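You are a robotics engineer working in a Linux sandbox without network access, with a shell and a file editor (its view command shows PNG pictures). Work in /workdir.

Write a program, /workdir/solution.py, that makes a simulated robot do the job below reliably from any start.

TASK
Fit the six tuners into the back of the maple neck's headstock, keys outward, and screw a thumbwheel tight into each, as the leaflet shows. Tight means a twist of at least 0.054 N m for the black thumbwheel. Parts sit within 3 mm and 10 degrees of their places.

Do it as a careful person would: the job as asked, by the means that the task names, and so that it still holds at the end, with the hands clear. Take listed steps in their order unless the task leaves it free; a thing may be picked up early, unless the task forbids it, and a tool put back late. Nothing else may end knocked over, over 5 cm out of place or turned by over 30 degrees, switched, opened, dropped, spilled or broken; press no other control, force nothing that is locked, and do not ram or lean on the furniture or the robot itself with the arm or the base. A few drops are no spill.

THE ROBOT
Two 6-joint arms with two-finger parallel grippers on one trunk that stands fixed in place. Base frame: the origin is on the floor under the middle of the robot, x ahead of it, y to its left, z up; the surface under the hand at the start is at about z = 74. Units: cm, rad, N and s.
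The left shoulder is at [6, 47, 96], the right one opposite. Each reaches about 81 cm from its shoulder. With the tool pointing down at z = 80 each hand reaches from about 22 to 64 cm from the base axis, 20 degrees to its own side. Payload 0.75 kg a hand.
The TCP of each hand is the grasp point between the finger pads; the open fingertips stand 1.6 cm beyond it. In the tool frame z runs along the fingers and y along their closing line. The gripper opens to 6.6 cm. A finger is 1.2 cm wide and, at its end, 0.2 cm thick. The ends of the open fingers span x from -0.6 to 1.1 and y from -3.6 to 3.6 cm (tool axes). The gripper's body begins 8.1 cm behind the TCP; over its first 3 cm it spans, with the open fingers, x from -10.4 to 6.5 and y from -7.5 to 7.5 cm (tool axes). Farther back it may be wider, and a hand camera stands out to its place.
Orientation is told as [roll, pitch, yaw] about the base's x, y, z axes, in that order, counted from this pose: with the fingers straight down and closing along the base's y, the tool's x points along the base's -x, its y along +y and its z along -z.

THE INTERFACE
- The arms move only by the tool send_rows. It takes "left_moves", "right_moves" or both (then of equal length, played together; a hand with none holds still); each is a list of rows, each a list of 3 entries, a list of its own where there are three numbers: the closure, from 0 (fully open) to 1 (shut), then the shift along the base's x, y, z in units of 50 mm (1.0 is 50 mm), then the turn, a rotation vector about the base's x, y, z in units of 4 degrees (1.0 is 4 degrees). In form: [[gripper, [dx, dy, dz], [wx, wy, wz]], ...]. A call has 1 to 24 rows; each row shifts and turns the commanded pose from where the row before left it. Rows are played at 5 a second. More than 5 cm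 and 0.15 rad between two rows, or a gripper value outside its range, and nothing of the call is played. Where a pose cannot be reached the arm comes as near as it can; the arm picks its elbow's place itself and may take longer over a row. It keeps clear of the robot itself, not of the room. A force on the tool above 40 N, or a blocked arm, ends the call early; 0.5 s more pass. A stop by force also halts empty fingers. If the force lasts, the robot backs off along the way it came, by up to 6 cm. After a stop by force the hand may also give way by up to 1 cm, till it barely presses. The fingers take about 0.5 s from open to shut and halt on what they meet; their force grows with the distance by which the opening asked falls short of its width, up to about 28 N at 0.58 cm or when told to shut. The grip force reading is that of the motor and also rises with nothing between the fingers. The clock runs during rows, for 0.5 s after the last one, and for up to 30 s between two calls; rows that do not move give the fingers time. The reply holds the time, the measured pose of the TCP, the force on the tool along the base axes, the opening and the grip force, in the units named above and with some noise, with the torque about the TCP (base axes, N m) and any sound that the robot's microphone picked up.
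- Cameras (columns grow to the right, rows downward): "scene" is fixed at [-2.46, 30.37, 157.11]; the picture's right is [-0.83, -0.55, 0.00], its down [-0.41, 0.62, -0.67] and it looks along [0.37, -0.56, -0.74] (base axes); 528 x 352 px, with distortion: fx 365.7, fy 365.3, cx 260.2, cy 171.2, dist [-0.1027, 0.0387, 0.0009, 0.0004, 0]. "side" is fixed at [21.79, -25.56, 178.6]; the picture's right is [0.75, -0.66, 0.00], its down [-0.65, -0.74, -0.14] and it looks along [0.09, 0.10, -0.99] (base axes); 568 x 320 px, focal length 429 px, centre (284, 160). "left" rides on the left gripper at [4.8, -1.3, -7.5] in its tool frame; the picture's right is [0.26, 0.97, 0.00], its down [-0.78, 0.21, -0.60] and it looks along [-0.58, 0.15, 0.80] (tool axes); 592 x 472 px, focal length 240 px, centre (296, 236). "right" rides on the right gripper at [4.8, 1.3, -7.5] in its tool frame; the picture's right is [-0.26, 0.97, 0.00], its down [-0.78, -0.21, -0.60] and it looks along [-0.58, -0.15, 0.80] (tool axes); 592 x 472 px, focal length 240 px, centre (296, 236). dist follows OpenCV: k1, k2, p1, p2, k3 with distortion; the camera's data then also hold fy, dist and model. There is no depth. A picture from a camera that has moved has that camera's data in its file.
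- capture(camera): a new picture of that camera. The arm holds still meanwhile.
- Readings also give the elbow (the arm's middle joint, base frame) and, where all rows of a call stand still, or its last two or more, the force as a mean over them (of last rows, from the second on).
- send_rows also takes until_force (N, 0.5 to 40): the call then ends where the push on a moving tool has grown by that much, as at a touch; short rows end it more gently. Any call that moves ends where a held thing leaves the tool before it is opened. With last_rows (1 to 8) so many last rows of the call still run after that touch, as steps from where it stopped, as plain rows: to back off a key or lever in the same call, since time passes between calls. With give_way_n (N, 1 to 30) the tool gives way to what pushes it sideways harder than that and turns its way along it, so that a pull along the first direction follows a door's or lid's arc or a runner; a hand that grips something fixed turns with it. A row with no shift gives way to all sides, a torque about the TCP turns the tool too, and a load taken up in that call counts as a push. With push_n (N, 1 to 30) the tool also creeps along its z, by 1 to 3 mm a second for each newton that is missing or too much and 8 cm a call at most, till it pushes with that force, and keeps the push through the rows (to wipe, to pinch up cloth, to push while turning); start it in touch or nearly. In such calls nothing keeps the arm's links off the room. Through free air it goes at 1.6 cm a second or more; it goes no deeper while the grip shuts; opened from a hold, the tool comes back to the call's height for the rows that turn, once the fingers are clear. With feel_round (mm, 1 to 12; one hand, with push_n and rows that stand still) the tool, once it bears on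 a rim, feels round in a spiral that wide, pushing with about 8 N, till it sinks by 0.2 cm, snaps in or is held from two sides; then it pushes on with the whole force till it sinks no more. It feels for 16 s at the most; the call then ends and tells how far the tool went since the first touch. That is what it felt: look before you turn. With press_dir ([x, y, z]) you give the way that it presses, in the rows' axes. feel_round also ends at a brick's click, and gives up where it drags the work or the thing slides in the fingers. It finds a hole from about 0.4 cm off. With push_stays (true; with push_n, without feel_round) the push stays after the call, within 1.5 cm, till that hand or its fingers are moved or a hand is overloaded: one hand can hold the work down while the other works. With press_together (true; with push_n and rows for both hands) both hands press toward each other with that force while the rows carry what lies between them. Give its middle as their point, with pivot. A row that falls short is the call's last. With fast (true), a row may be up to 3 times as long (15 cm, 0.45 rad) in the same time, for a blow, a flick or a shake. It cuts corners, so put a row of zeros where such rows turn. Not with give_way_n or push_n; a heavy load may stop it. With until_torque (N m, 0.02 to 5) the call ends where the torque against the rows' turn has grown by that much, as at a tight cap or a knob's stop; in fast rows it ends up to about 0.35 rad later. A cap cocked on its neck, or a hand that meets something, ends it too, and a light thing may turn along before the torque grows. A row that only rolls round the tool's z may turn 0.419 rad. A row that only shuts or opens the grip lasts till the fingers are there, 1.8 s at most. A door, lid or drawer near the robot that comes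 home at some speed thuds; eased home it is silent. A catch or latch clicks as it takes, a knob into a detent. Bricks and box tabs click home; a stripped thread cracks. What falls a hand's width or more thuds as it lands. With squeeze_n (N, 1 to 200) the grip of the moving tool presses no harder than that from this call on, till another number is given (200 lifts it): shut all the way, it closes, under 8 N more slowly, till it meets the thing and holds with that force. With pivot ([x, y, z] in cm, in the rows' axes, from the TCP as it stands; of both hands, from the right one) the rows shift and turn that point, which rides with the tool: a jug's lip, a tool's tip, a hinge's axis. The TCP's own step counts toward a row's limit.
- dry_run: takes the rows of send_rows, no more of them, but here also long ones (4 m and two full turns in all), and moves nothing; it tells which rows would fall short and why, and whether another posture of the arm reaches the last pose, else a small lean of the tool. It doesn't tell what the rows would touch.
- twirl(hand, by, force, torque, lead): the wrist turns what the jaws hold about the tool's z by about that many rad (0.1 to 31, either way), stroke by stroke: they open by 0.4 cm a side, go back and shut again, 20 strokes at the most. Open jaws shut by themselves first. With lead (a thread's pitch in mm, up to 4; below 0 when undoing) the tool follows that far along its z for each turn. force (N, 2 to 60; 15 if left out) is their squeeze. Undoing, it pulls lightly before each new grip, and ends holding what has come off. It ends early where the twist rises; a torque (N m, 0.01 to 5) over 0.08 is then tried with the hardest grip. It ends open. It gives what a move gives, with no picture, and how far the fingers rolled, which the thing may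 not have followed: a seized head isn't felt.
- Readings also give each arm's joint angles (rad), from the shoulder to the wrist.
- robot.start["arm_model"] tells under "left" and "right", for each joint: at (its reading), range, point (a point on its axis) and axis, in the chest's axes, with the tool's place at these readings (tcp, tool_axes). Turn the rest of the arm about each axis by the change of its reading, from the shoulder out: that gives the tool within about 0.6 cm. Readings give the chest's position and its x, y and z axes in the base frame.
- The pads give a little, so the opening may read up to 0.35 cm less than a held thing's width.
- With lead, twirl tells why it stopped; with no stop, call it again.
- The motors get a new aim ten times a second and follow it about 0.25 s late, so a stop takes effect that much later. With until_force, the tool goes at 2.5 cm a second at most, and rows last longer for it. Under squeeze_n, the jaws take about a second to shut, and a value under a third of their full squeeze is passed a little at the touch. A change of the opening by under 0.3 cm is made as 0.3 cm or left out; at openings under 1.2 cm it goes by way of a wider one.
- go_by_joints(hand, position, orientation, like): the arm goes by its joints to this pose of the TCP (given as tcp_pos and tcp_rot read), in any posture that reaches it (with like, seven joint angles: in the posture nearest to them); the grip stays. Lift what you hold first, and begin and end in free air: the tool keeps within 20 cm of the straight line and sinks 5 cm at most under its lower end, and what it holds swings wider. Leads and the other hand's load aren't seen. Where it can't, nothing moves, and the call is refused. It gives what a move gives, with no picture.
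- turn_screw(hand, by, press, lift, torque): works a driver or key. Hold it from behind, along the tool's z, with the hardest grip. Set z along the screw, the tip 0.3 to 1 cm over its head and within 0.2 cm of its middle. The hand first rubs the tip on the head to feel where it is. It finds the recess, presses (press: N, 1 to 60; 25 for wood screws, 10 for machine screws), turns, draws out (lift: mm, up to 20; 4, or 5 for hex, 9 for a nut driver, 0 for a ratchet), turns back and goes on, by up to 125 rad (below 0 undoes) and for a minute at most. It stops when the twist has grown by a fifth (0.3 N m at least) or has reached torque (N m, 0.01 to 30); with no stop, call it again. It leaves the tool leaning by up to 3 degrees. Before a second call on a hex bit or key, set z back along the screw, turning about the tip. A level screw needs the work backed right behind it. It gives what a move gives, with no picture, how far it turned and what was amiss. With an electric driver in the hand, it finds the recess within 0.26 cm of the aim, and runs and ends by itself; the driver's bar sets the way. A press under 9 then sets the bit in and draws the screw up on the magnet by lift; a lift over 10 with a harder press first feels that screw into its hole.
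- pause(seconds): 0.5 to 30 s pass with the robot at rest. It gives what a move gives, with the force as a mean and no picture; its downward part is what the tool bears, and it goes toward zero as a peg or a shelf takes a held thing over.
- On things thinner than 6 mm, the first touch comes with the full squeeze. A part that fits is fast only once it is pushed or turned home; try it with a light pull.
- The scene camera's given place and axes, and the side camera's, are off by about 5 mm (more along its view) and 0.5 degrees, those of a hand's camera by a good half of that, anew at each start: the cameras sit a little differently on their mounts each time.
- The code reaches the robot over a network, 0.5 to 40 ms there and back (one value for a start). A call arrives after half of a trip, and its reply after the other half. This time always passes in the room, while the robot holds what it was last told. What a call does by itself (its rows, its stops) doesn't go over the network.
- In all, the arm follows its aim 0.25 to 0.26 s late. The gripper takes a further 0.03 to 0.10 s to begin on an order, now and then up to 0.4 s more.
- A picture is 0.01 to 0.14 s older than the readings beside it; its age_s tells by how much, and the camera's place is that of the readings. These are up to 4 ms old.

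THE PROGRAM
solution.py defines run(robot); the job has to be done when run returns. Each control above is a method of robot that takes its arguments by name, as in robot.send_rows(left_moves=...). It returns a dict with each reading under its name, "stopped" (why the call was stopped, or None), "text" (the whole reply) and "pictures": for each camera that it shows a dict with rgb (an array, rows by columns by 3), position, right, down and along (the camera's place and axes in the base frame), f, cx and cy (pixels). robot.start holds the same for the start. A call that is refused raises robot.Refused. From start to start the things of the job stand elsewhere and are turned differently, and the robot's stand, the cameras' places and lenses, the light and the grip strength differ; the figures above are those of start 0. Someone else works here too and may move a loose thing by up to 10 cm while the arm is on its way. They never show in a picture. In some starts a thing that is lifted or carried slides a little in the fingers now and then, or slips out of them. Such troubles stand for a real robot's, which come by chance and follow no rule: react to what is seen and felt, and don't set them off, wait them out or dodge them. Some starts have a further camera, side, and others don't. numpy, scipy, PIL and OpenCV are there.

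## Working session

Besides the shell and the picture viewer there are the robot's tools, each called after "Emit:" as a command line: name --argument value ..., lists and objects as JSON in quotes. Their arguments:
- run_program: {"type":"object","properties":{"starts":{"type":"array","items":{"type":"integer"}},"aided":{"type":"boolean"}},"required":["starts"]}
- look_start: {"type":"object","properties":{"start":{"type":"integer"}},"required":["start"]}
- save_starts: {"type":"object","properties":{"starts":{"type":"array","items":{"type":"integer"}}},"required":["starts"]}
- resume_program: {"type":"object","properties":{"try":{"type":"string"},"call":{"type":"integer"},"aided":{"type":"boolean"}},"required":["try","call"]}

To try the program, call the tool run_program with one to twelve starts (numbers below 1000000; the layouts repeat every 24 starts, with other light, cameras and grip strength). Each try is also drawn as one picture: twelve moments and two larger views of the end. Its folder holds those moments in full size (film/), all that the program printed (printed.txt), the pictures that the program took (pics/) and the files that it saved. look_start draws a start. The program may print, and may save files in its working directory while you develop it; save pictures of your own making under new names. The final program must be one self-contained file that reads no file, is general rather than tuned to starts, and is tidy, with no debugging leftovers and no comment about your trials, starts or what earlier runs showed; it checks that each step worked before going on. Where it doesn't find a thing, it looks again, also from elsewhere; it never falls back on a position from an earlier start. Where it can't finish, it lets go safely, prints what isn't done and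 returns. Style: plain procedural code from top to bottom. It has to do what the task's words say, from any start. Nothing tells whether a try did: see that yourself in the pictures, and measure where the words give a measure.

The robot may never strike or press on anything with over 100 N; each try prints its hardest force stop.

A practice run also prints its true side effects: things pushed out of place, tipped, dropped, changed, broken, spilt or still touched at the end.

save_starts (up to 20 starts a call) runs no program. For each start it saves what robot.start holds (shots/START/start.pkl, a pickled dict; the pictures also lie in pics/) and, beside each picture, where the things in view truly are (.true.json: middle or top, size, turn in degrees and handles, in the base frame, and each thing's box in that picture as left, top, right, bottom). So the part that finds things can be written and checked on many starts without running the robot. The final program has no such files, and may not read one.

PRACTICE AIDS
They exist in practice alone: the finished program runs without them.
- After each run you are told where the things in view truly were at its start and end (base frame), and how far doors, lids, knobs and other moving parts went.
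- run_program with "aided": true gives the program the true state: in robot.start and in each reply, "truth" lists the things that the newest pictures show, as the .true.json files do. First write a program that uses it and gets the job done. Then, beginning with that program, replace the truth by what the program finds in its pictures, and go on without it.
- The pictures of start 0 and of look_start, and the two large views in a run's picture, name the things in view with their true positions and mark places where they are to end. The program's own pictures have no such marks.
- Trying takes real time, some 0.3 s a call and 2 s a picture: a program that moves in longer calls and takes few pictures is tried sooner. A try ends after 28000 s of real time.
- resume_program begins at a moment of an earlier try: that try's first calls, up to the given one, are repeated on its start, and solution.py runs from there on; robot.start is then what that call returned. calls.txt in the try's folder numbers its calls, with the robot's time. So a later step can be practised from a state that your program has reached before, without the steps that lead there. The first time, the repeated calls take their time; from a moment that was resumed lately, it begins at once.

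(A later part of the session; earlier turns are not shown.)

```bash
cd /workdir; cat src/h_work.py
```

```text
# ---------------------------------------------------------------- handling parts

def held_part(arm):
    rot = arm.rot @ arm.held.rot.T
    return new_part(arm.held.kind, arm.point - rot @ arm.held.point, rot)


def check_hold(arm, view):
    """Look how the part really sits between the fingers. False if it isn't there."""
    if abs(arm.opening - arm.held.width) > 0.35:
        return False
    part, fits = held_part(arm), []
    slips = [(x, z, pivot) for x in (-0.4, 0, 0.4) for z in (0, 0.4) for pivot in (-0.3, 0, 0.3)]
    for x, z, pivot in [(0, 0, 0)] + slips:
        swing = turn(pivot * arm.rot[:, 1])
        point = arm.point + arm.rot @ [x, 0, z] + swing @ (part.point - arm.point)
        guess = new_part(part.kind, point, swing @ part.rot)
        fits.append(fit_part(guess, [view], (0.25, 0.08, 0.25, 0.05, 0.15, 0.08), arm.rot))
        fits[-1].score -= 0.4 * np.linalg.norm([x, z, pivot])
        if fits[0].score > 0.75:
            break
    best = max(fits, key=lambda fit: fit.score)
    # One picture tells little about a thumbwheel's tilt or about depth, so small changes in these are left out.
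    if part.kind == "wheel" and best.rot[:, 2] @ part.rot[:, 2] > 0.99:
        guess = new_part(part.kind, best.point, part.rot)
        best = fit_part(guess, [view], (0.25, 0.08, 0.25, 0.01, 0.01, 0.01), arm.rot)
    if best.score > 0.4:
        sight = unit(view.point - view.position)
        shift = sight * np.clip((hand_at(best, arm.held)[0] - view.point) @ sight, -0.3, 0.3)
        arm.held.point, arm.held.rot = (view.point + shift - best.point) @ best.rot, best.rot.T @ view.rot
    return True


def still_there(part, view):
    return fit_part(part, [view], (0.1, 0.1, 0.1, 0.05, 0.05, 0.05)).score > 0.3


def take(arm, bench, part, pose, hold):
    """Pick up a part, standing in a pose, with a grip. False if that didn't work."""
    point, rot = hand_at(pose, hold)
    if not travel(arm, point + 3 * UP, rot, hold.width + TAKE_GAP) or not still_there(pose, snap(arm)):
        return False
    if not (move_to(arm, point + 1.2 * UP, rot, 0.1, 0.4) and move_to(arm, point, rot)):
        rise(arm, 2)
        return False
    grip(arm, 0, squeeze_n=SQUEEZE[part.kind])
    if abs(arm.opening - hold.width) > 0.3:
        grip(arm, hold.width + TAKE_GAP)
        rise(arm, 2)
        return False
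    slip = (arm.point - point) @ rot * [1, 0, 1]
    arm.held = SimpleNamespace(kind=part.kind, point=hold.point + hold.rot @ slip, rot=hold.rot, width=hold.width)
    height = 3.3 if part.sunk and part.kind != "wheel" else 1.5
    rise(arm, height)
    if arm.point[2] < point[2] + height - 1 and abs(arm.opening - hold.width) < 0.35:
        let_go(arm)
        return False
    bench.loose = [other for other in bench.loose if other is not part]
    if part.sunk and part.kind != "wheel" and part.rot[2, 2] > 0.995 and abs(part.point[2] - BLOCKS[0][1]) < 0.25:
        bench.berths.append(new_part(part.kind, part.point, about_z(turn_vector(part.rot)[2]), sunk=True))
    return True


def let_go(arm):
    relax(arm)
    grip(arm, arm.held.width + RELEASE_GAP)
    arm.held = None
    rise(arm, 2)


def heights_over(target):
    """The heights at which a part pauses on its way down: a tuner's post enters first, then its bushing."""
    return (3.3, 2.95, 1.25) if target.sunk and target.kind != "wheel" else (1.4, 0.85)


def free_place(arm, bench):
    """The held part as it is, on a free patch of the mat."""
    part = held_part(arm)
    lowest = min((np.vstack(PIECES[part.kind]) @ part.rot[2]).min(),
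                 arm.point[2] - part.point[2] + (HAND_POINTS @ arm.rot[2]).min() - 0.2)
    places = [new_part(part.kind, spot - lowest * UP, about_z(yaw) @ part.rot)
              for spot in free_spots(bench, obstacles(bench)) for yaw in np.radians(np.arange(0, 360, 30))]
    return max(places, key=lambda place: min(room(arm, *hand_at(place, arm.held)), 3))


def berths_for(bench, kind):
    return [berth for berth in bench.berths if berth.kind == kind]


def carry(arm, bench, goals, target):
    """Bring the held part over a target, or over another if it has shifted too much in the fingers.

    Returns the pose that it is over, or None if the part is lost.
    """
    prisms = obstacles(bench)

    def cost():
        return min(hold_costs(arm, prisms, [target], [arm.held], RELEASE_GAP)[0, 0], 99)

    bearable = 1.5 * min(cost(), 40) + 5
    for _ in range(4):
        view, planned = snap(arm), hand_at(target, arm.held)[1]
        if not check_hold(arm, view):
            return None
        if not target.sunk and angle_between(hand_at(target, arm.held)[1], planned) < 0.2:
            target.rot = planned @ arm.held.rot.T
        if cost() > bearable:
            choices = (choose(arm, bench, arm.held.kind, prisms, [arm.held], np.zeros(1), some)
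                       for some in (goals, berths_for(bench, arm.held.kind)) if some)
            target = next((choice[1] for choice in choices if choice), None) or free_place(arm, bench)
            bearable = 1.5 * cost() + 5
        point, rot = hand_at(target, arm.held)
        point = point + heights_over(target)[0] * UP
        if np.linalg.norm(point - arm.point) < 1 and angle_between(rot, arm.rot) < 0.15:
            break
        travel(arm, point, rot)
    if target.kind == "wheel" and target.sunk:
        tuner = fit_part(bench.tuners[target.hole], [view], (0.2, 0.2, 0.05, 0.01, 0.01, 0.03))
        if tuner.score > 0.45:
            target.point = np.r_[tuner.point[:2], target.point[2]]
    return target


def pressing_way(arm):
    """Down and a little inward, since the soft arm yields outward."""
    return unit(about_z(np.radians(bearing(arm, arm.point))) @ [-PRESS_SLANT, 0, -1])


def press_down(arm, rows, **options):
    play(arm, [arm.aim] * rows, press_dir=pressing_way(arm).tolist(), **options)
    relax(arm)


def give_in_grip(hold):
    """How far a tuner turns in the fingers as it is pressed in; it does when held askew across its corner."""
    x, y, _ = hold.rot[:, 2]
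    return 0.4 * (CORNER_SKEW - np.arctan2(-x, abs(y))) * np.sign(y) * (hold.width == CORNER_WIDTH)


def insert(arm, seat, aim):
    """Lower the held part into its seat; a tuner feels for the hole. False if it hasn't so much as entered."""
    point, rot = hand_at(twisted(seat, -give_in_grip(arm.held)), arm.held)
    point, heights = point + about_z(np.radians(bearing(arm, point))) @ [*aim, 0], heights_over(seat)
    if not move_to(arm, point + heights[1] * UP, rot, 0.06, 0.2):
        return False
    if seat.kind == "wheel":
        glide(arm, point - 0.5 * UP, rot)
        return np.linalg.norm((arm.point - point)[:2]) < 0.5 and -0.4 < (arm.point - point)[2] < 0.17
    move_to(arm, point + heights[2] * UP, rot, 0.08, 0.25)
    for twist in (0, 0, 0.07, -0.07):
        off = arm.point - point
        if not 0.2 < off[2] < 2 or np.linalg.norm(off[:2]) > 0.8 or abs(arm.opening - arm.held.width) > 0.2:
            break
        if twist and off[2] < 0.6:
            glide(arm, *hand_at(new_part(seat.kind, seat.point - 0.4 * UP, about_z(twist) @ seat.rot), arm.held))
        else:
            press_down(arm, 10, push_n=3, feel_round=2.5)
    off = arm.point - point
    return np.linalg.norm(off[:2]) < 0.7 and -0.4 < off[2] < 1.5


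def lay_down(arm, bench, place):
    point, rot = hand_at(place, arm.held)
    if np.linalg.norm(point - arm.point) > 3:
        travel(arm, point + 1.4 * UP, rot)
    if move_to(arm, point + 0.6 * UP, rot, 0.3, 0.3):
        glide(arm, point - 0.2 * UP, rot, 0.3)
    part = held_part(arm)
    part.score = 1
    bench.loose.append(part)
    let_go(arm)


def pick_part(arm, bench, goals):
    """The loose part to take toward one of the goals: one on the headstock, or else the easiest."""
    options = []
    for part in bench.loose:
        in_berth = part.sunk and goals[0].hole is None
        plan = part.kind == goals[0].kind and not in_berth and plan_take(arm, bench, part, goals)
        if plan:
            options.append((plan[3] + 20 * (part.point[2] < FACE_Z - 0.3) + 100 * max(0.72 - belief(part), 0), part))
    return min(options, key=lambda option: option[0])[1] if options else None


def next_move(arm, bench, hole):
    """The part to take for a hole, or None, and the goals to take it toward.

    A tuner that can't get to its hole from where it lies goes by way of a hole in its block.
    """
    if bench.tuners[hole]:
        choices = [wheel_seats(bench, hole)]
    else:
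        seats = [tuner_seat(bench, other) for other in ORDER if other // 3 == hole // 3 and not bench.tuners[other]]
        choices = [seats[:1], berths_for(bench, seats[0].kind), seats[1:]]
    for goals in filter(None, choices):
        part = pick_part(arm, bench, goals)
        if part:
            return part, goals
    return max((part for part in bench.loose if part.kind == choices[0][0].kind), key=belief, default=None), choices[0]


def put_in(arm, bench, goals, target):
    """Set the held part in at a target, or lay it down there, and see what has come of it."""
    for aim in AIMS:
        over = carry(arm, bench, goals, target)
        if over is None:
            arm.held = None
            survey(arm, bench)
            break
        target = over
        if not target.sunk:
            return lay_down(arm, bench, target)
        if insert(arm, target, aim):
            let_go(arm)
            break
        rise(arm, max(target.point[2] + heights_over(target)[0] - held_part(arm).point[2], 0.5))
    else:
        lay_down(arm, bench, free_place(arm, bench))
    if target.hole is not None:
        review(arm, bench, target.hole)
    elif over:
        bench.berths = [berth for berth in bench.berths if berth is not target]
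        inspect(arm, bench, target)


def push_clear(arm, bench, part):
    push = plan_push(arm, bench, part)
    if push:
        start, way, rot = push
        ready = travel(arm, start + 3 * UP, rot, 0) and move_to(arm, start, rot, 0.15, 0.2)
        if ready and glide(arm, start + way, rot, 0.3):
            part.point = part.point + 0.85 * way
        rise(arm, 3)


def bring(arm, bench, hole):
    """Take the next part for a hole one step on its way."""
    known, goals = next_move(arm, bench, hole)
    part = known and inspect(arm, bench, known)
    if part is None:
        if known is None or belief(known) > 0.75:
            survey(arm, bench)
    elif goals[0].hole is not None and is_seated(goals[0], part):
        review(arm, bench, goals[0].hole)
    elif part.kind == known.kind:
        plan = plan_take(arm, bench, part, goals)
        if plan and take(arm, bench, part, *plan[:2]):
            put_in(arm, bench, goals, plan[2])
        elif not part.sunk and (not plan or bench.setbacks % 4 == 3):
            push_clear(arm, bench, part)


def press_home(arm, bench, tuner):
    """Press on a tuner's dome with the lower edge of the shut fingertips."""
    rots = np.array([leaning(heading, lean) for heading in range(-30, 91, 10) for lean in range(0, 66, 5)])
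    points = tuner.point + tuner.rot @ [0, 0, 1.4] - rots @ (np.array([FINGER[0, 2], 0, FINGER[0, 0]]) - PINCH)
    best = pose_costs(arm, obstacles(bench, tuner), points, rots, np.zeros(len(rots))).argmin()
    point, rot = points[best], rots[best]
    if travel(arm, point + 2 * UP, rot, 0) and move_to(arm, point + 0.4 * UP, rot, 0.15, 0.2):
        press_down(arm, 15, push_n=4)
    rise(arm, 2)


def turn_home(arm, bench, tuner, seat):
    """Grip a tuner where it hangs, across its gear box's corner, and turn it toward where its pin drops in."""
    turned = twisted(seat, -np.clip(twist_from(seat, tuner), -0.2, 0.2))
    holds = [hold for hold in GRIPS[seat.kind] if hold.width == CORNER_WIDTH]
    costs = hold_costs(arm, obstacles(bench, tuner), [seat, turned], holds, TAKE_GAP).sum(0)
    hold = holds[np.argmin(costs + [hold.cost for hold in holds])]
    point, rot = hand_at(seat, hold)
    if np.isfinite(costs.min()) and travel(arm, point + 3 * UP, rot, hold.width + TAKE_GAP):
        if move_to(arm, point + 1.2 * UP, rot, 0.1, 0.4) and move_to(arm, point, rot, 0.1, 0.2):
            grip(arm, 0, squeeze_n=LIGHT_SQUEEZE)
            glide(arm, *hand_at(turned, hold))
            relax(arm)
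            grip(arm, hold.width + TAKE_GAP)
        rise(arm, 2)


def twist_home(arm, bench, tuner, seat):
    """Push a tuner round in its hole, toward where its pin drops in; if that is out of reach, turn it."""
    push = plan_twist(arm, bench, tuner, seat)
    if push is None:
        return turn_home(arm, bench, tuner, seat)
    points, rot = push
    if travel(arm, points[0] + 2 * UP, rot, 0) and all(move_to(arm, point, rot, 0.1, 0.2) for point in points):
        glide(arm, points[-3], rot)
    rise(arm, 2)


def clear_hole(arm, bench, hole, part):
    """Deal with a part that hangs askew in a hole or lies over it: take it anew, help it home, or push it off."""
    seat = tuner_seat(bench, hole)
    hangs = part.kind == seat.kind and part.rot[2, 2] > 0.9
    plan = part.kind == seat.kind and plan_take(arm, bench, part, [seat])
    if plan and not (hangs and (bench.setbacks % 3 != 1 or plan[1].width == CORNER_WIDTH)):
        if take(arm, bench, part, *plan[:2]):
            return put_in(arm, bench, [seat], plan[2])
    elif hangs and abs(twist_from(seat, part)) > (0.2 if bench.setbacks % 2 else 0.08):
        twist_home(arm, bench, part, seat)
    elif hangs:
        press_home(arm, bench, part)
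    else:
        push_clear(arm, bench, part)
    review(arm, bench, hole)


# ---------------------------------------------------------------- screwing

def turning_pose(middle, hold, heading):
    return hand_at(new_part("wheel", middle, about_z(np.radians(heading + 180))), hold)


def plan_strokes(arm, bench, hole):
    """The grip that gives the longest stroke for the least lean, and the headings that the stroke runs through."""
    middle = tuner_seat(bench, hole).point + WHEEL_HOME * UP
    headings = bearing(arm, middle) + np.arange(90, -91, -5)
    poses = [new_part("wheel", middle, about_z(np.radians(heading + 180))) for heading in headings]
    holds = [hold for hold in GRIPS["wheel"] if hold.rot[0, 0] > 0.3 and hold.width > 1]
    costs = hold_costs(arm, obstacles(bench, bench.tuners[hole], bench.wheels[hole]), poses, holds, STROKE_GAP)
    options = []
    for hold, column in zip(holds, costs.T):
        for first in range(len(headings)):
            for last in range(first + 2, min(first + 27, len(headings))):
                worth = (last - first) / (2 + hold.cost + column[first:last + 1].max()) / (1.3 - hold.rot[0, 2])
                options.append((worth, hold, headings[first:last + 1]))
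    worth, hold, headings = max(options, key=lambda option: option[0])
    return (hold, headings) if worth > 0 else None


def grip_wheel(arm, hold):
    """Grip a thumbwheel in its tuner. If that lifts them, press the tuner's pin back into its hole."""
    level = arm.point[2]
    grip(arm, 0, squeeze_n=SQUEEZE["wheel"])
    if abs(arm.opening - hold.width) < 0.15 and arm.point[2] > level + 0.1:
        glide(arm, arm.point + SEATING_PRESS * pressing_way(arm), step=1)
    return abs(arm.opening - hold.width) < 0.15 and arm.point[2] < level + 0.22


def stroke(arm, middle, hold, headings):
    """Turn a thumbwheel clockwise once through the headings, pressing a little, and swing back over it.

    Returns by how many turns the fingers went round with it, 0 if they didn't get hold of it.
    """
    point, rot = turning_pose(middle, hold, headings[0])
    if arm.doubt >= 1 or np.linalg.norm(point - arm.point) > 3:
        travel(arm, point + 1.2 * UP, rot, hold.width + STROKE_GAP)
    turned = 0
    if settle(arm, point + 1.2 * UP, rot, 0.25, 0.5) and move_to(arm, point, rot, 0.15, 0.22):
        if grip_wheel(arm, hold) and arm.point[2] > point[2] - 0.4:
            before = arm.rot
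            poses = [turning_pose(middle - STROKE_PRESS * UP, hold, heading) for heading in headings[1:]]
            if play(arm, led(arm, joint_path(arm, poses, arm.q[3]))) and abs(arm.opening - hold.width) < 0.15:
                turned = -turn_vector(arm.rot @ before.T)[2] / (2 * np.pi)
        if not turned:
            relax(arm)
        grip(arm, hold.width + STROKE_GAP * (1 if turned else 2))
    if turned:
        back = [(0.6, headings[-1])] + [(1.2, heading) for heading in np.r_[headings[:0:-2], headings[0]]]
        poses = [turning_pose(middle + lift * UP, hold, heading) for lift, heading in back]
        play(arm, led(arm, joint_path(arm, poses, arm.q[3])))
    else:
        rise(arm, 2)
    return turned


def tighten(arm, bench, hole):
    """Screw a thumbwheel to near its stop or, from there, on past it; and see that it has gone down."""
    if bench.turns[hole] == 0:
        bench.entered[hole] = bench.wheels[hole].point[2]
    plan = plan_strokes(arm, bench, hole)
    middle = np.r_[bench.tuners[hole].point[:2], FACE_Z + WHEEL_HOME + 0.1]
    goal = NEAR_STOP if bench.turns[hole] < NEAR_STOP else PAST_STOP
    while plan and bench.turns[hole] < goal:
        turned = stroke(arm, middle, *plan)
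        if turned < 0.01:
            break
        bench.turns[hole] += turned - STROKE_PLAY
    review(arm, bench, hole)
    down = max(bench.entered[hole] - 0.1, FACE_Z + WHEEL_HOME + 0.08)
    if bench.turns[hole] >= PAST_STOP and bench.wheels[hole].point[2] > down:
        bench.turns[hole] = 0


# ---------------------------------------------------------------- the job

def new_bench(head):
    """What is known of the work. Berths are the holes in the block that tuners have come out of."""
    return SimpleNamespace(head=head, rest=head.point.copy(), blocks=[], loose=[], berths=[],
                           tuners=[None] * 6, wheels=[None] * 6, turns=[0] * 6, entered=[0] * 6,
                           surveys=0, setbacks=0, luck=np.random.default_rng(0))


def open_holes(bench):
    """The holes that lack a tuner, then those that lack a tight thumbwheel, in the leaflet's order."""
    return ([hole for hole in ORDER if bench.tuners[hole] is None]
            + [hole for hole in ORDER if bench.turns[hole] < PAST_STOP])


def slide_back(arm, bench, hole):
    """If the neck has crept along its cradle and taken a hole out of easy reach, slide it back by its shaft."""
    along = bench.head.rot[:, 1]
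    crept = (bench.head.point - bench.rest) @ along
    if crept < MOST_CREEP or np.linalg.norm((tuner_seat(bench, hole).point - arm.shoulder)[:2]) < EASY_REACH:
        return
    poses = [(bench.head.point - distance * along - 1.7 * UP, bench.head.rot @ leaning(90, lean, flipped))
             for distance in range(24, 33, 2) for lean in range(0, 46, 5) for flipped in (False, True)]
    costs = pose_costs(arm, obstacles(bench), *map(np.array, zip(*poses)), np.full(len(poses), FULL_OPENING))
    point, rot = poses[costs.argmin()]
    if np.isfinite(costs.min()) and travel(arm, point + 3.5 * UP, rot, FULL_OPENING):
        if move_to(arm, point + 2.5 * UP, rot, 0.2, 0.4) and move_to(arm, point, rot, 0.3, 0.3):
            grip(arm, 0, squeeze_n=LIGHT_SQUEEZE)
            relax(arm)
            goal = arm.point - crept * along
            for beyond in (0.5, 1, 1.5, 2):
                if (arm.point - goal) @ along < 0.1 or not glide(arm, goal - beyond * along, arm.rot):
                    break
            relax(arm)
            grip(arm, FULL_OPENING)
        rise(arm, 3.5)
    review(arm, bench, hole)


def next_step(arm, bench):
    slide_back(arm, bench, open_holes(bench)[0])
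    hole = open_holes(bench)[0]
    seat = tuner_seat(bench, hole)
    in_the_way = [part for part in bench.loose if overlap(part, seat) and part.point[2] > FACE_Z - 0.5]
    if bench.wheels[hole]:
        tighten(arm, bench, hole)
    elif in_the_way and not bench.tuners[hole]:
        clear_hole(arm, bench, hole, in_the_way[0])
    else:
        bring(arm, bench, hole)
    if not open_holes(bench):
        for hole in ORDER:
            review(arm, bench, hole)


def work(arm, bench):
    """Go on step by step till all is done, or many steps in a row have brought nothing."""
    best = 0
    while open_holes(bench) and bench.setbacks < MOST_SETBACKS:
        next_step(arm, bench)
        progress = len(fitted_parts(bench)) + sum(bench.turns)
        bench.setbacks = 0 if progress > best else bench.setbacks + 1
        best = max(best, progress)


def report(bench):
    for hole in ORDER:
        place = f"{('far', 'near')[hole // 3]} side, hole {hole % 3 + 1} from the nut"
        if bench.tuners[hole] is None:
            print(f"Not done: no tuner in the {place}.")
        elif bench.turns[hole] < PAST_STOP:
            print(f"Not done: no tight thumbwheel in the {place}.")


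def run(robot):
    arm = take_arm(robot)
    home = arm.point, arm.rot
    head = find_headstock(arm)
    if head is None:
        print("Not done: the headstock was not found.")
    else:
        bench = new_bench(head)
        survey(arm, bench)
        work(arm, bench)
        report(bench)
    travel(arm, *home, FULL_OPENING)
```

```bash
cd /workdir; cat src/f_plan.py; cat t123.py; cat off.py; cat rs.py; cat b.sh
```

```text
# ---------------------------------------------------------------- choosing grips

def wheel_grips():
    """Ways to hold a thumbwheel, as (middle of the fingertips, approach, closing line, width, cost)."""
    options = [([0.33, 0, 0.47], [-1, 0, 0], [0, 0, 1], 0.66, 2)]
    for degrees in range(0, 181, 5):
        s, c = np.sin(np.radians(degrees)), np.cos(np.radians(degrees))
        height = min(0.47 - 0.55 * c + 0.2 * s * c, 0.62 - 0.47 * s if degrees > 100 else 1)
        options.append(([-0.45 * s, 0, height], [-s, 0, -c], [0, 1, 0], 1.8, 0))
        # At the end of its reach the arm needs a shallower grip.
        if 55 <= degrees <= 65:
            options.append(([0.25 - 0.45 * s, 0, height], [-s, 0, -c], [0, 1, 0], 1.8, 0.7))
    return options


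def tuner_grips():
    """The same for a tuner: by the box's face or corner, end to end, by the drum, key, bushing or post."""
    options = []

    def add(skew, tips, approach, closing, width, cost):
        rot = about_z(-np.radians(skew))
        options.append((rot @ tips, rot @ approach, rot @ closing, width, cost))

    for degrees in range(-135, 136, 5):
        s, c = np.sin(np.radians(degrees)), np.cos(np.radians(degrees))
        height = 0.18 + 0.47 * abs(s) + 0.4 * max(-c, 0)
        if -65 <= degrees <= 60:
            add(0, [-0.19, 0.15 - 0.6 * s, height], [0, -s, -c], [1, 0, 0], 2.24, 0)
        add(0, [-0.3 - 0.55 * s, 1.48, height], [-s, 0, -c], [0, 1, 0], 4.8, 1.5)
        if 30 <= degrees <= 65:
            add(-23, [-0.7, 1.635, height], [-s, 0, -c], [0, 1, 0], 5.15, 4)
        for skew, depth in ((-8, 0.3), (0, 0.42), (10, 0.45), (20, 0.42)) if degrees >= 20 else ():
            cost = 8 - 10 * depth + 0.1 * abs(skew)
            add(skew, [0.47 * abs(c) - depth, 0, height], [-s, 0, -c], [0, 1, 0], 1.85, cost)
        if abs(degrees) <= 120 and degrees % 10 == 0:
            add(0, [-0.93 - 0.4 * s, 3.1 - 0.4 * c, 0.48], [-s, -c, 0], [0, 0, 1], 0.68, 0.7)
        for skew in range(-33, 30, 12) if degrees >= 80 and degrees % 10 == 0 else ():
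            add(skew, [-0.4 * s, 0, -1.75 - 0.4 * c], [-s, 0, -c], [0, 1, 0], 0.5, 2)
            add(skew + 180, [-0.4 * s, 0, -1.85 - 0.4 * c], [-s, 0, -c], [0, 1, 0], 0.5, 2)
            if degrees >= 90:
                add(skew, [-0.4 * s, 0, -0.9 - 0.6 * c], [-s, 0, -c], [0, 1, 0], 0.92, 2.5)
    for degrees in (30, 40, 45, 50, 55, 57.5, 60, 62.5):
        s, c = np.sin(np.radians(degrees)), np.cos(np.radians(degrees))
        for skew in (-26, -29, -32, -35):
            for depth, raised in ((0.8, 0), (0.8, 0.3), (0.55, 0.3)):
                cost = 11 - 5 * depth + 3 * raised + 0.3 * abs(skew + 29)
                add(skew, [-0.26, depth, 0.18 + 0.47 * s + raised], [0, s, -c], [1, 0, 0], CORNER_WIDTH, cost)
    return options


def all_grips(kind):
    """The hand's poses in a part's frame, with the camera on either side."""
    mirror = np.array([1, -1 if kind == "bass" else 1, 1])
    grips = []
    for tips, approach, closing, width, cost in wheel_grips() if kind == "wheel" else tuner_grips():
        z = mirror * approach
        for y in (mirror * closing, -mirror * closing):
            grips.append(SimpleNamespace(point=mirror * tips - 0.4 * z, rot=np.transpose([np.cross(y, z), y, z]),
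                                         width=width, cost=cost))
    return grips


GRIPS = {kind: all_grips(kind) for kind in KINDS}


def hand_at(part, hold):
    return part.point + part.rot @ hold.point, part.rot @ hold.rot


def pose_costs(arm, prisms, points, rots, openings):
    """How awkward each pose of the hand is: by lean, reach and clearance. Infinite where it won't do."""
    costs = np.full(len(points), np.inf)
    lean, askew = np.degrees(np.arccos(np.clip(-rots[:, 2, 2], -1, 1))), np.abs(rots[:, 2, 1])
    tried = np.nonzero((lean < MOST_LEAN) & (askew < 0.6))[0]
    if len(tried):
        spare = np.min([room(arm, points[tried] + height * UP, rots[tried]) for height in (0, 2, 4)], axis=0)
        q = inverse(arm, points[tried], rots[tried])[0]
        above = inverse(arm, points[tried] * [1, 1, 0] + (FACE_Z + 7) * UP, rots[tried], q[:, 3])[0]
        smooth = (q[:, 4] * above[:, 4] > 0) & (np.abs(q[:, 3] - above[:, 3]) < 0.8)
        wrist = 0.15 * (q[:, 3] ** 2 + q[:, 5] ** 2) + 2 * (q[:, 4] < 0)
        costs[tried] = np.where((spare > -0.5) & smooth, 4 * np.exp(-np.maximum(spare, -1) / 1.2) + wrist, np.inf)
        costs[tried] += 20 * np.maximum(0.1 - spare, 0)
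    costs += (lean / 60) ** 2 + 0.1 * np.maximum(lean - 55, 0) + 20 * np.maximum(askew - 0.4, 0)
    costs += 2 * np.maximum(rots[:, 2, 0], 0)
    tried = np.nonzero(np.isfinite(costs))[0]
    padding = np.float32(0.1 + 0.035 * np.linalg.norm(HAND_POINTS, axis=1))
    for first in range(0, len(tried), 200):
        some = tried[first:first + 200]
        hand = HAND_POINTS + (openings[some, None] / 2 * HAND_SIDES)[..., None] * [0, 1, 0]
        hand = np.float32(points[some, None] + hand @ rots[some].transpose(0, 2, 1))
        near = prisms[beside(prisms, points[some]).min(0) < 18]
        above = hand[..., 2:] - np.float32(near[:, -1])
        aside = beside(near, hand)
        gaps = np.hypot(np.maximum(aside, 0), np.maximum(above, 0)) + np.minimum(np.maximum(aside, above), 0)
        gaps = (gaps - padding[:, None]).min(1)
        costs[some] += np.where(gaps.min(1) > -0.35, 1.5 * np.exp(-np.maximum(gaps, -1) / 0.3).sum(1), np.inf)
        costs[some] += 25 * np.maximum(-0.1 - gaps.min(1), 0)
    return costs


def hold_costs(arm, prisms, parts, holds, gap):
    """The costs of the hand at each part (rows) in each grip (columns), open by a gap."""
    hold_points, hold_rots = np.array([hold.point for hold in holds]), np.array([hold.rot for hold in holds])
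    points = np.array([part.point + hold_points @ part.rot.T for part in parts])
    rots = np.array([part.rot @ hold_rots for part in parts])
    openings = np.tile([hold.width + gap for hold in holds], len(parts))
    return pose_costs(arm, prisms, points.reshape(-1, 3), rots.reshape(-1, 3, 3), openings).reshape(len(parts), -1)


def alike(part):
    """The poses in which a part fills the same room."""
    return [new_part(part.kind, part.point, part.rot @ about_z(angle), part.sunk)
            for angle in np.radians(np.arange(0, 360, 10) if part.kind == "wheel" else [0])]


def free_spots(bench, prisms):
    """Five roomy places on the mat, not far from the headstock."""
    points = bench_grid(bench.head, TABLE_Z)[24::6, 80:-40:6].reshape(-1, 3)
    points = points[points[:, 0] < bench.head.point[0]]
    worth = np.minimum(beside(prisms[1:], points).min(1), 6) - 0.05 * np.linalg.norm(points - bench.head.point, axis=1)
    spots = []
    for _ in range(5):
        spots.append(points[worth.argmax()])
        worth[np.linalg.norm(points - spots[-1], axis=1) < 5] = -99
    return spots


def stopovers(bench, kind, prisms):
    """Poses on free patches of the mat, where a part can be laid down and taken anew."""
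    poses = []
    for spot in free_spots(bench, prisms):
        for up in STOPOVER_RESTS[kind]:
            lying = resting(kind, up, TABLE_Z)
            shape = np.vstack(PIECES[kind]) @ lying.rot.T
            for rot in (about_z(yaw) for yaw in np.radians(np.arange(0, 360, 15))):
                point = lying.point + (spot - rot @ (shape.min(0) + shape.max(0)) / 2) * [1, 1, 0]
                if beside(prisms[1:], point + shape[::9] @ rot.T).min() > 0.8:
                    poses.append(new_part(kind, point, rot @ lying.rot))
    return poses


def choose(arm, bench, kind, prisms, holds, so_far, goals):
    """The grip and the pose to take a part to next: a goal or, where that is too awkward, a stopover.

    Returns the grip's index and the pose, or None.
    """
    costs = hold_costs(arm, prisms, goals, holds, RELEASE_GAP) + so_far
    costs += [[20 * (beside(prisms[prisms[:, -1] > goal.point[2] + 0.4], goal.point).min() < 1.2 and kind != "wheel")]
              for goal in goals]
    targets = list(goals)
    stops = stopovers(bench, kind, prisms) if costs.min() > STOPOVER_COST + 4 else []
    if stops:
        finish = hold_costs(arm, prisms, goals, GRIPS[kind], RELEASE_GAP).min(0) + [hold.cost for hold in GRIPS[kind]]
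        ending = [hold for hold, cost in zip(GRIPS[kind], finish) if np.isfinite(cost)]
        usable = np.nonzero(np.isfinite(so_far))[0]
        if ending and len(usable):
            retake = (hold_costs(arm, prisms, stops, ending, TAKE_GAP) + finish[np.isfinite(finish)]).min(1)
            more = np.full((len(stops), len(holds)), np.inf)
            more[:, usable] = hold_costs(arm, prisms, stops, [holds[k] for k in usable], RELEASE_GAP)
            costs, targets = np.vstack([costs, more + so_far + retake[:, None] + STOPOVER_COST]), targets + stops
    row, column = np.unravel_index(costs.argmin(), costs.shape)
    return (column, targets[row], costs.min()) if np.isfinite(costs.min()) else None


def plan_take(arm, bench, part, goals):
    """The part's pose (one of those alike) and the grip in which to take it; None if there is none."""
    prisms, poses, holds = obstacles(bench, part), alike(part), GRIPS[part.kind]
    costs = hold_costs(arm, prisms, poses, holds, TAKE_GAP) + [hold.cost for hold in holds]
    costs += bench.luck.uniform(0, 2 * np.clip(bench.setbacks - 2, 0, 4), costs.shape)
    choice = choose(arm, bench, part.kind, prisms, holds, costs.min(0), goals)
    return choice and (poses[costs[:, choice[0]].argmin()], holds[choice[0]], choice[1], choice[2])


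def plan_push(arm, bench, part):
    """How shut fingers can best push a hemmed-in part to more room: their first place, their way and their axes."""
    others, middle = obstacles(bench, part), middle_of(part)
    shape = part.point + np.vstack(PIECES[part.kind]) @ part.rot.T
    walls, level = others[others[:, -1] > shape[:, 2].min() + 0.5], shape[:, 2].min()
    rots = np.array([leaning(heading, lean) for heading in range(-90, 151, 30) for lean in (0, 15, 30, 45)])
    options = []
    for axes in map(about_z, np.radians(np.arange(0, 360, 15))):
        local, way = (shape - middle) @ axes, PUSH_LENGTH * axes[:, 0]
        start = np.r_[middle[:2], level + 1] + (local[np.abs(local[:, 1]) < 0.8, 0].min() - 1) * axes[:, 0]
        gaps = [beside(walls, shape[::5] + share * way).min() for share in (0, 0.25, 0.5, 0.8)]
        if min(gaps) > min(gaps[0], 0.5) - 0.3:
            costs = sum(pose_costs(arm, prisms, np.tile(start + share * way, (len(rots), 1)), rots, np.zeros(len(rots)))
                        for share, prisms in ((0, obstacles(bench)), (0.5, others), (1, others)))
            options.append((costs.min() - 4 * min(gaps[-1], 3), start, way, rots[costs.argmin()]))
    cost, *push = min(options, key=lambda option: option[0], default=[np.inf])
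    return push if np.isfinite(cost) else None


def plan_twist(arm, bench, tuner, seat):
    """How shut fingers can best push a tuner round toward its seat: the places that they pass, and their axes."""
    twist = twist_from(seat, tuner)
    rots = np.array([leaning(heading, lean) for heading in range(-60, 121, 10) for lean in range(0, 66, 5)])
    tips = finger_sections(0)[:, 0].reshape(-1, 3) @ rots.transpose(0, 2, 1)
    foot = np.c_[tips.mean(1)[:, :2], tips[..., 2].min(1)]
    options = []
    for place, way in TWIST_PUSHES * [1, -1 if tuner.kind == "bass" else 1, 1]:
        lever = np.cross(way, place)[2] * np.sign(twist)
        path, costs = [], 2 / lever if lever > 0 else np.inf
        for share, gap in ((0, 0.5), (0.1, -0.1), (0.4, -0.2), (0.7, -0.25), (1, -0.3)):
            axes = about_z(twist - share * np.clip(twist, -0.9, 0.9)) @ seat.rot
            back = ((tips - foot[:, None]) @ axes @ way).max(1, keepdims=True) + gap
            path.append(seat.point + (place - back * way) @ axes.T - foot)
            prisms = obstacles(bench, tuner) if share else obstacles(bench)
            costs = costs + pose_costs(arm, prisms, path[-1], rots, np.zeros(len(rots))) / 5
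        options.append((costs.min(), np.array(path)[:, costs.argmin()], rots[costs.argmin()]))
    cost, *push = min(options, key=lambda option: option[0])
    return push if np.isfinite(cost) else None


def tuner_seat(bench, hole):
    seat = new_part(KINDS[hole // 3], bench.head.point + bench.head.rot @ POST_HOLES[hole],
                    bench.head.rot @ about_z(-np.pi / 2), sunk=True)
    seat.hole = hole
    return seat


def wheel_seats(bench, hole):
    """The poses of a thumbwheel just entered in a tuner."""
    seats = alike(new_part("wheel", [*bench.tuners[hole].point[:2], FACE_Z + WHEEL_ENTERED], np.eye(3), sunk=True))
    for seat in seats:
        seat.hole = hole
    return seats
import sys,glob,cv2,numpy as np,os
run=sys.argv[1];ns=list(map(int,sys.argv[2].split(',')))
F={int(os.path.basename(f).split('_')[0]):f for f in glob.glob(f'runs/{run}/pics/*_right.png')}
ims=[]
for n in ns:
    k=min(F,key=lambda k:abs(k-n));im=cv2.imread(F[k]);im=(255*(im/255.)**.7).astype(np.uint8)
    im=cv2.resize(im[20:320,150:450],None,fx=1.3,fy=1.3,interpolation=cv2.INTER_CUBIC);cv2.putText(im,str(k),(3,16),0,.6,(0,0,255),2);ims.append(im)
while len(ims)%4: ims.append(ims[0]*0)
cv2.imwrite('v/a.png',np.vstack([np.hstack(ims[k:k+4]) for k in range(0,len(ims),4)]))
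import pickle,sys,copy,time
from sol import *
import sol
np.set_printoptions(precision=3,suppress=True,linewidth=200)
def load(run): return pickle.load(open('runs/'+run+'/log.pkl','rb'))
def mkarm(e): return SimpleNamespace(**copy.deepcopy(e['arm']))
def mkview(e,arm=None):
    if e['pic']['rgb'].ndim<3: e=dict(e,pic=dict(e['pic'],rgb=cv2.imdecode(e['pic']['rgb'],1)))
    if arm is None: arm=mkarm(e)
    v=SimpleNamespace(**copy.deepcopy(e['view']));v.rgb=cv2.GaussianBlur(e['pic']['rgb'].astype(np.float32),(0,0),0.6);v.tone=np.log(v.rgb+25);v.corners=None;v.raw=e['pic']['rgb'];v.truth=e['truth'];v.tag=e['tag']
    if arm is not None: place_view(arm,v)
    return v
def pics(L,*tags): return [e for e in L if e['kind']=='pic' and (not tags or e['tag'].startswith(tags))]
def grid(ims,cols,f='v/a.png'):
    h=max(i.shape[0] for i in ims);w=max(i.shape[1] for i in ims)
    M=np.zeros(((len(ims)+cols-1)//cols*h,cols*w,3),np.uint8)
    for k,i in enumerate(ims): M[k//cols*h:k//cols*h+i.shape[0],k%cols*w:k%cols*w+i.shape[1]]=i
    cv2.imwrite(f,M)
def bgr(v,gam=1): return np.ascontiguousarray((255*(v.raw[:,:,::-1]/255.)**gam).astype(np.uint8))
def label(im,t): cv2.putText(im,str(t),(3,14),0,0.5,(0,255,255),1);return im
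def crop(v,centre,items=(),half=45,sc=4,gam=.7,pts=()):
    cen=project(v,np.array(centre,float)).round().astype(int)
    im=cv2.getRectSubPix(bgr(v,gam),(2*half+1,2*half+1),(float(cen[0]),float(cen[1])))
    im=cv2.resize(im,None,fx=sc,fy=sc,interpolation=cv2.INTER_CUBIC)
    for X in items:
        P=(project(v,X)-cen+half+.5)*sc-.5
        cv2.polylines(im,[np.int32(cv2.convexHull(np.float32(P))*8)],True,(0,0,255),1,cv2.LINE_AA,3)
    for X in pts:
        for p in ((project(v,X)-cen+half+.5)*sc-.5).reshape(-1,2): cv2.circle(im,tuple(int(a) for a in p.round()),1,(0,0,255),-1)
    return im

def calibrated(L):
    P=pics(L,'head','find');arm=mkarm(P[-1]);arm.reading=None
    V=[mkview(e,arm) for e in P];obs=[(v,camera_over_headstock(v)) for v in V]
    nr=sol.note_reading;sol.note_reading=lambda *a:0
    head=calibrate(arm,[o for o in obs if o[1] is not None]);sol.note_reading=nr
    return arm,head
def cached(run):
    import os
    L=load(run);f=f'runs/{run}/cal.pkl'
    if not os.path.exists(f): pickle.dump(calibrated(L),open(f,'wb'))
    return (L,)+pickle.load(open(f,'rb'))
# rs.py run call exp : dev build that resumes from a mark or any logged call
import sys,pickle,zlib,base64,os,sol
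L=pickle.load(open(f'runs/{sys.argv[1]}/log.pkl','rb'));M=[e for e in L if e['kind']=='mark'];n=int(sys.argv[2])
e=[e for e in M if e['n']==n]
if e: e=e[0]
else:
    print([e['n'] for e in M])
    e=dict(n=n,arm=[e for e in L if e['n']==n][-1]['arm'],bench=[e for e in L if e['n']<=n and e.get('bench')][-1]['bench'],d=M[0]['d'])
os.system(f'./b.sh {sys.argv[3]}')
open('solution.py','a').write('\nBLOB=%r\n'%base64.b64encode(zlib.compress(pickle.dumps(e))))
#!/bin/bash
# b.sh exp: dev build
cd /workdir/src; cat [a-h]_*.py z_dev.py $1.py > ../solution.py; cat [a-h]_*.py > ../sol.py
```

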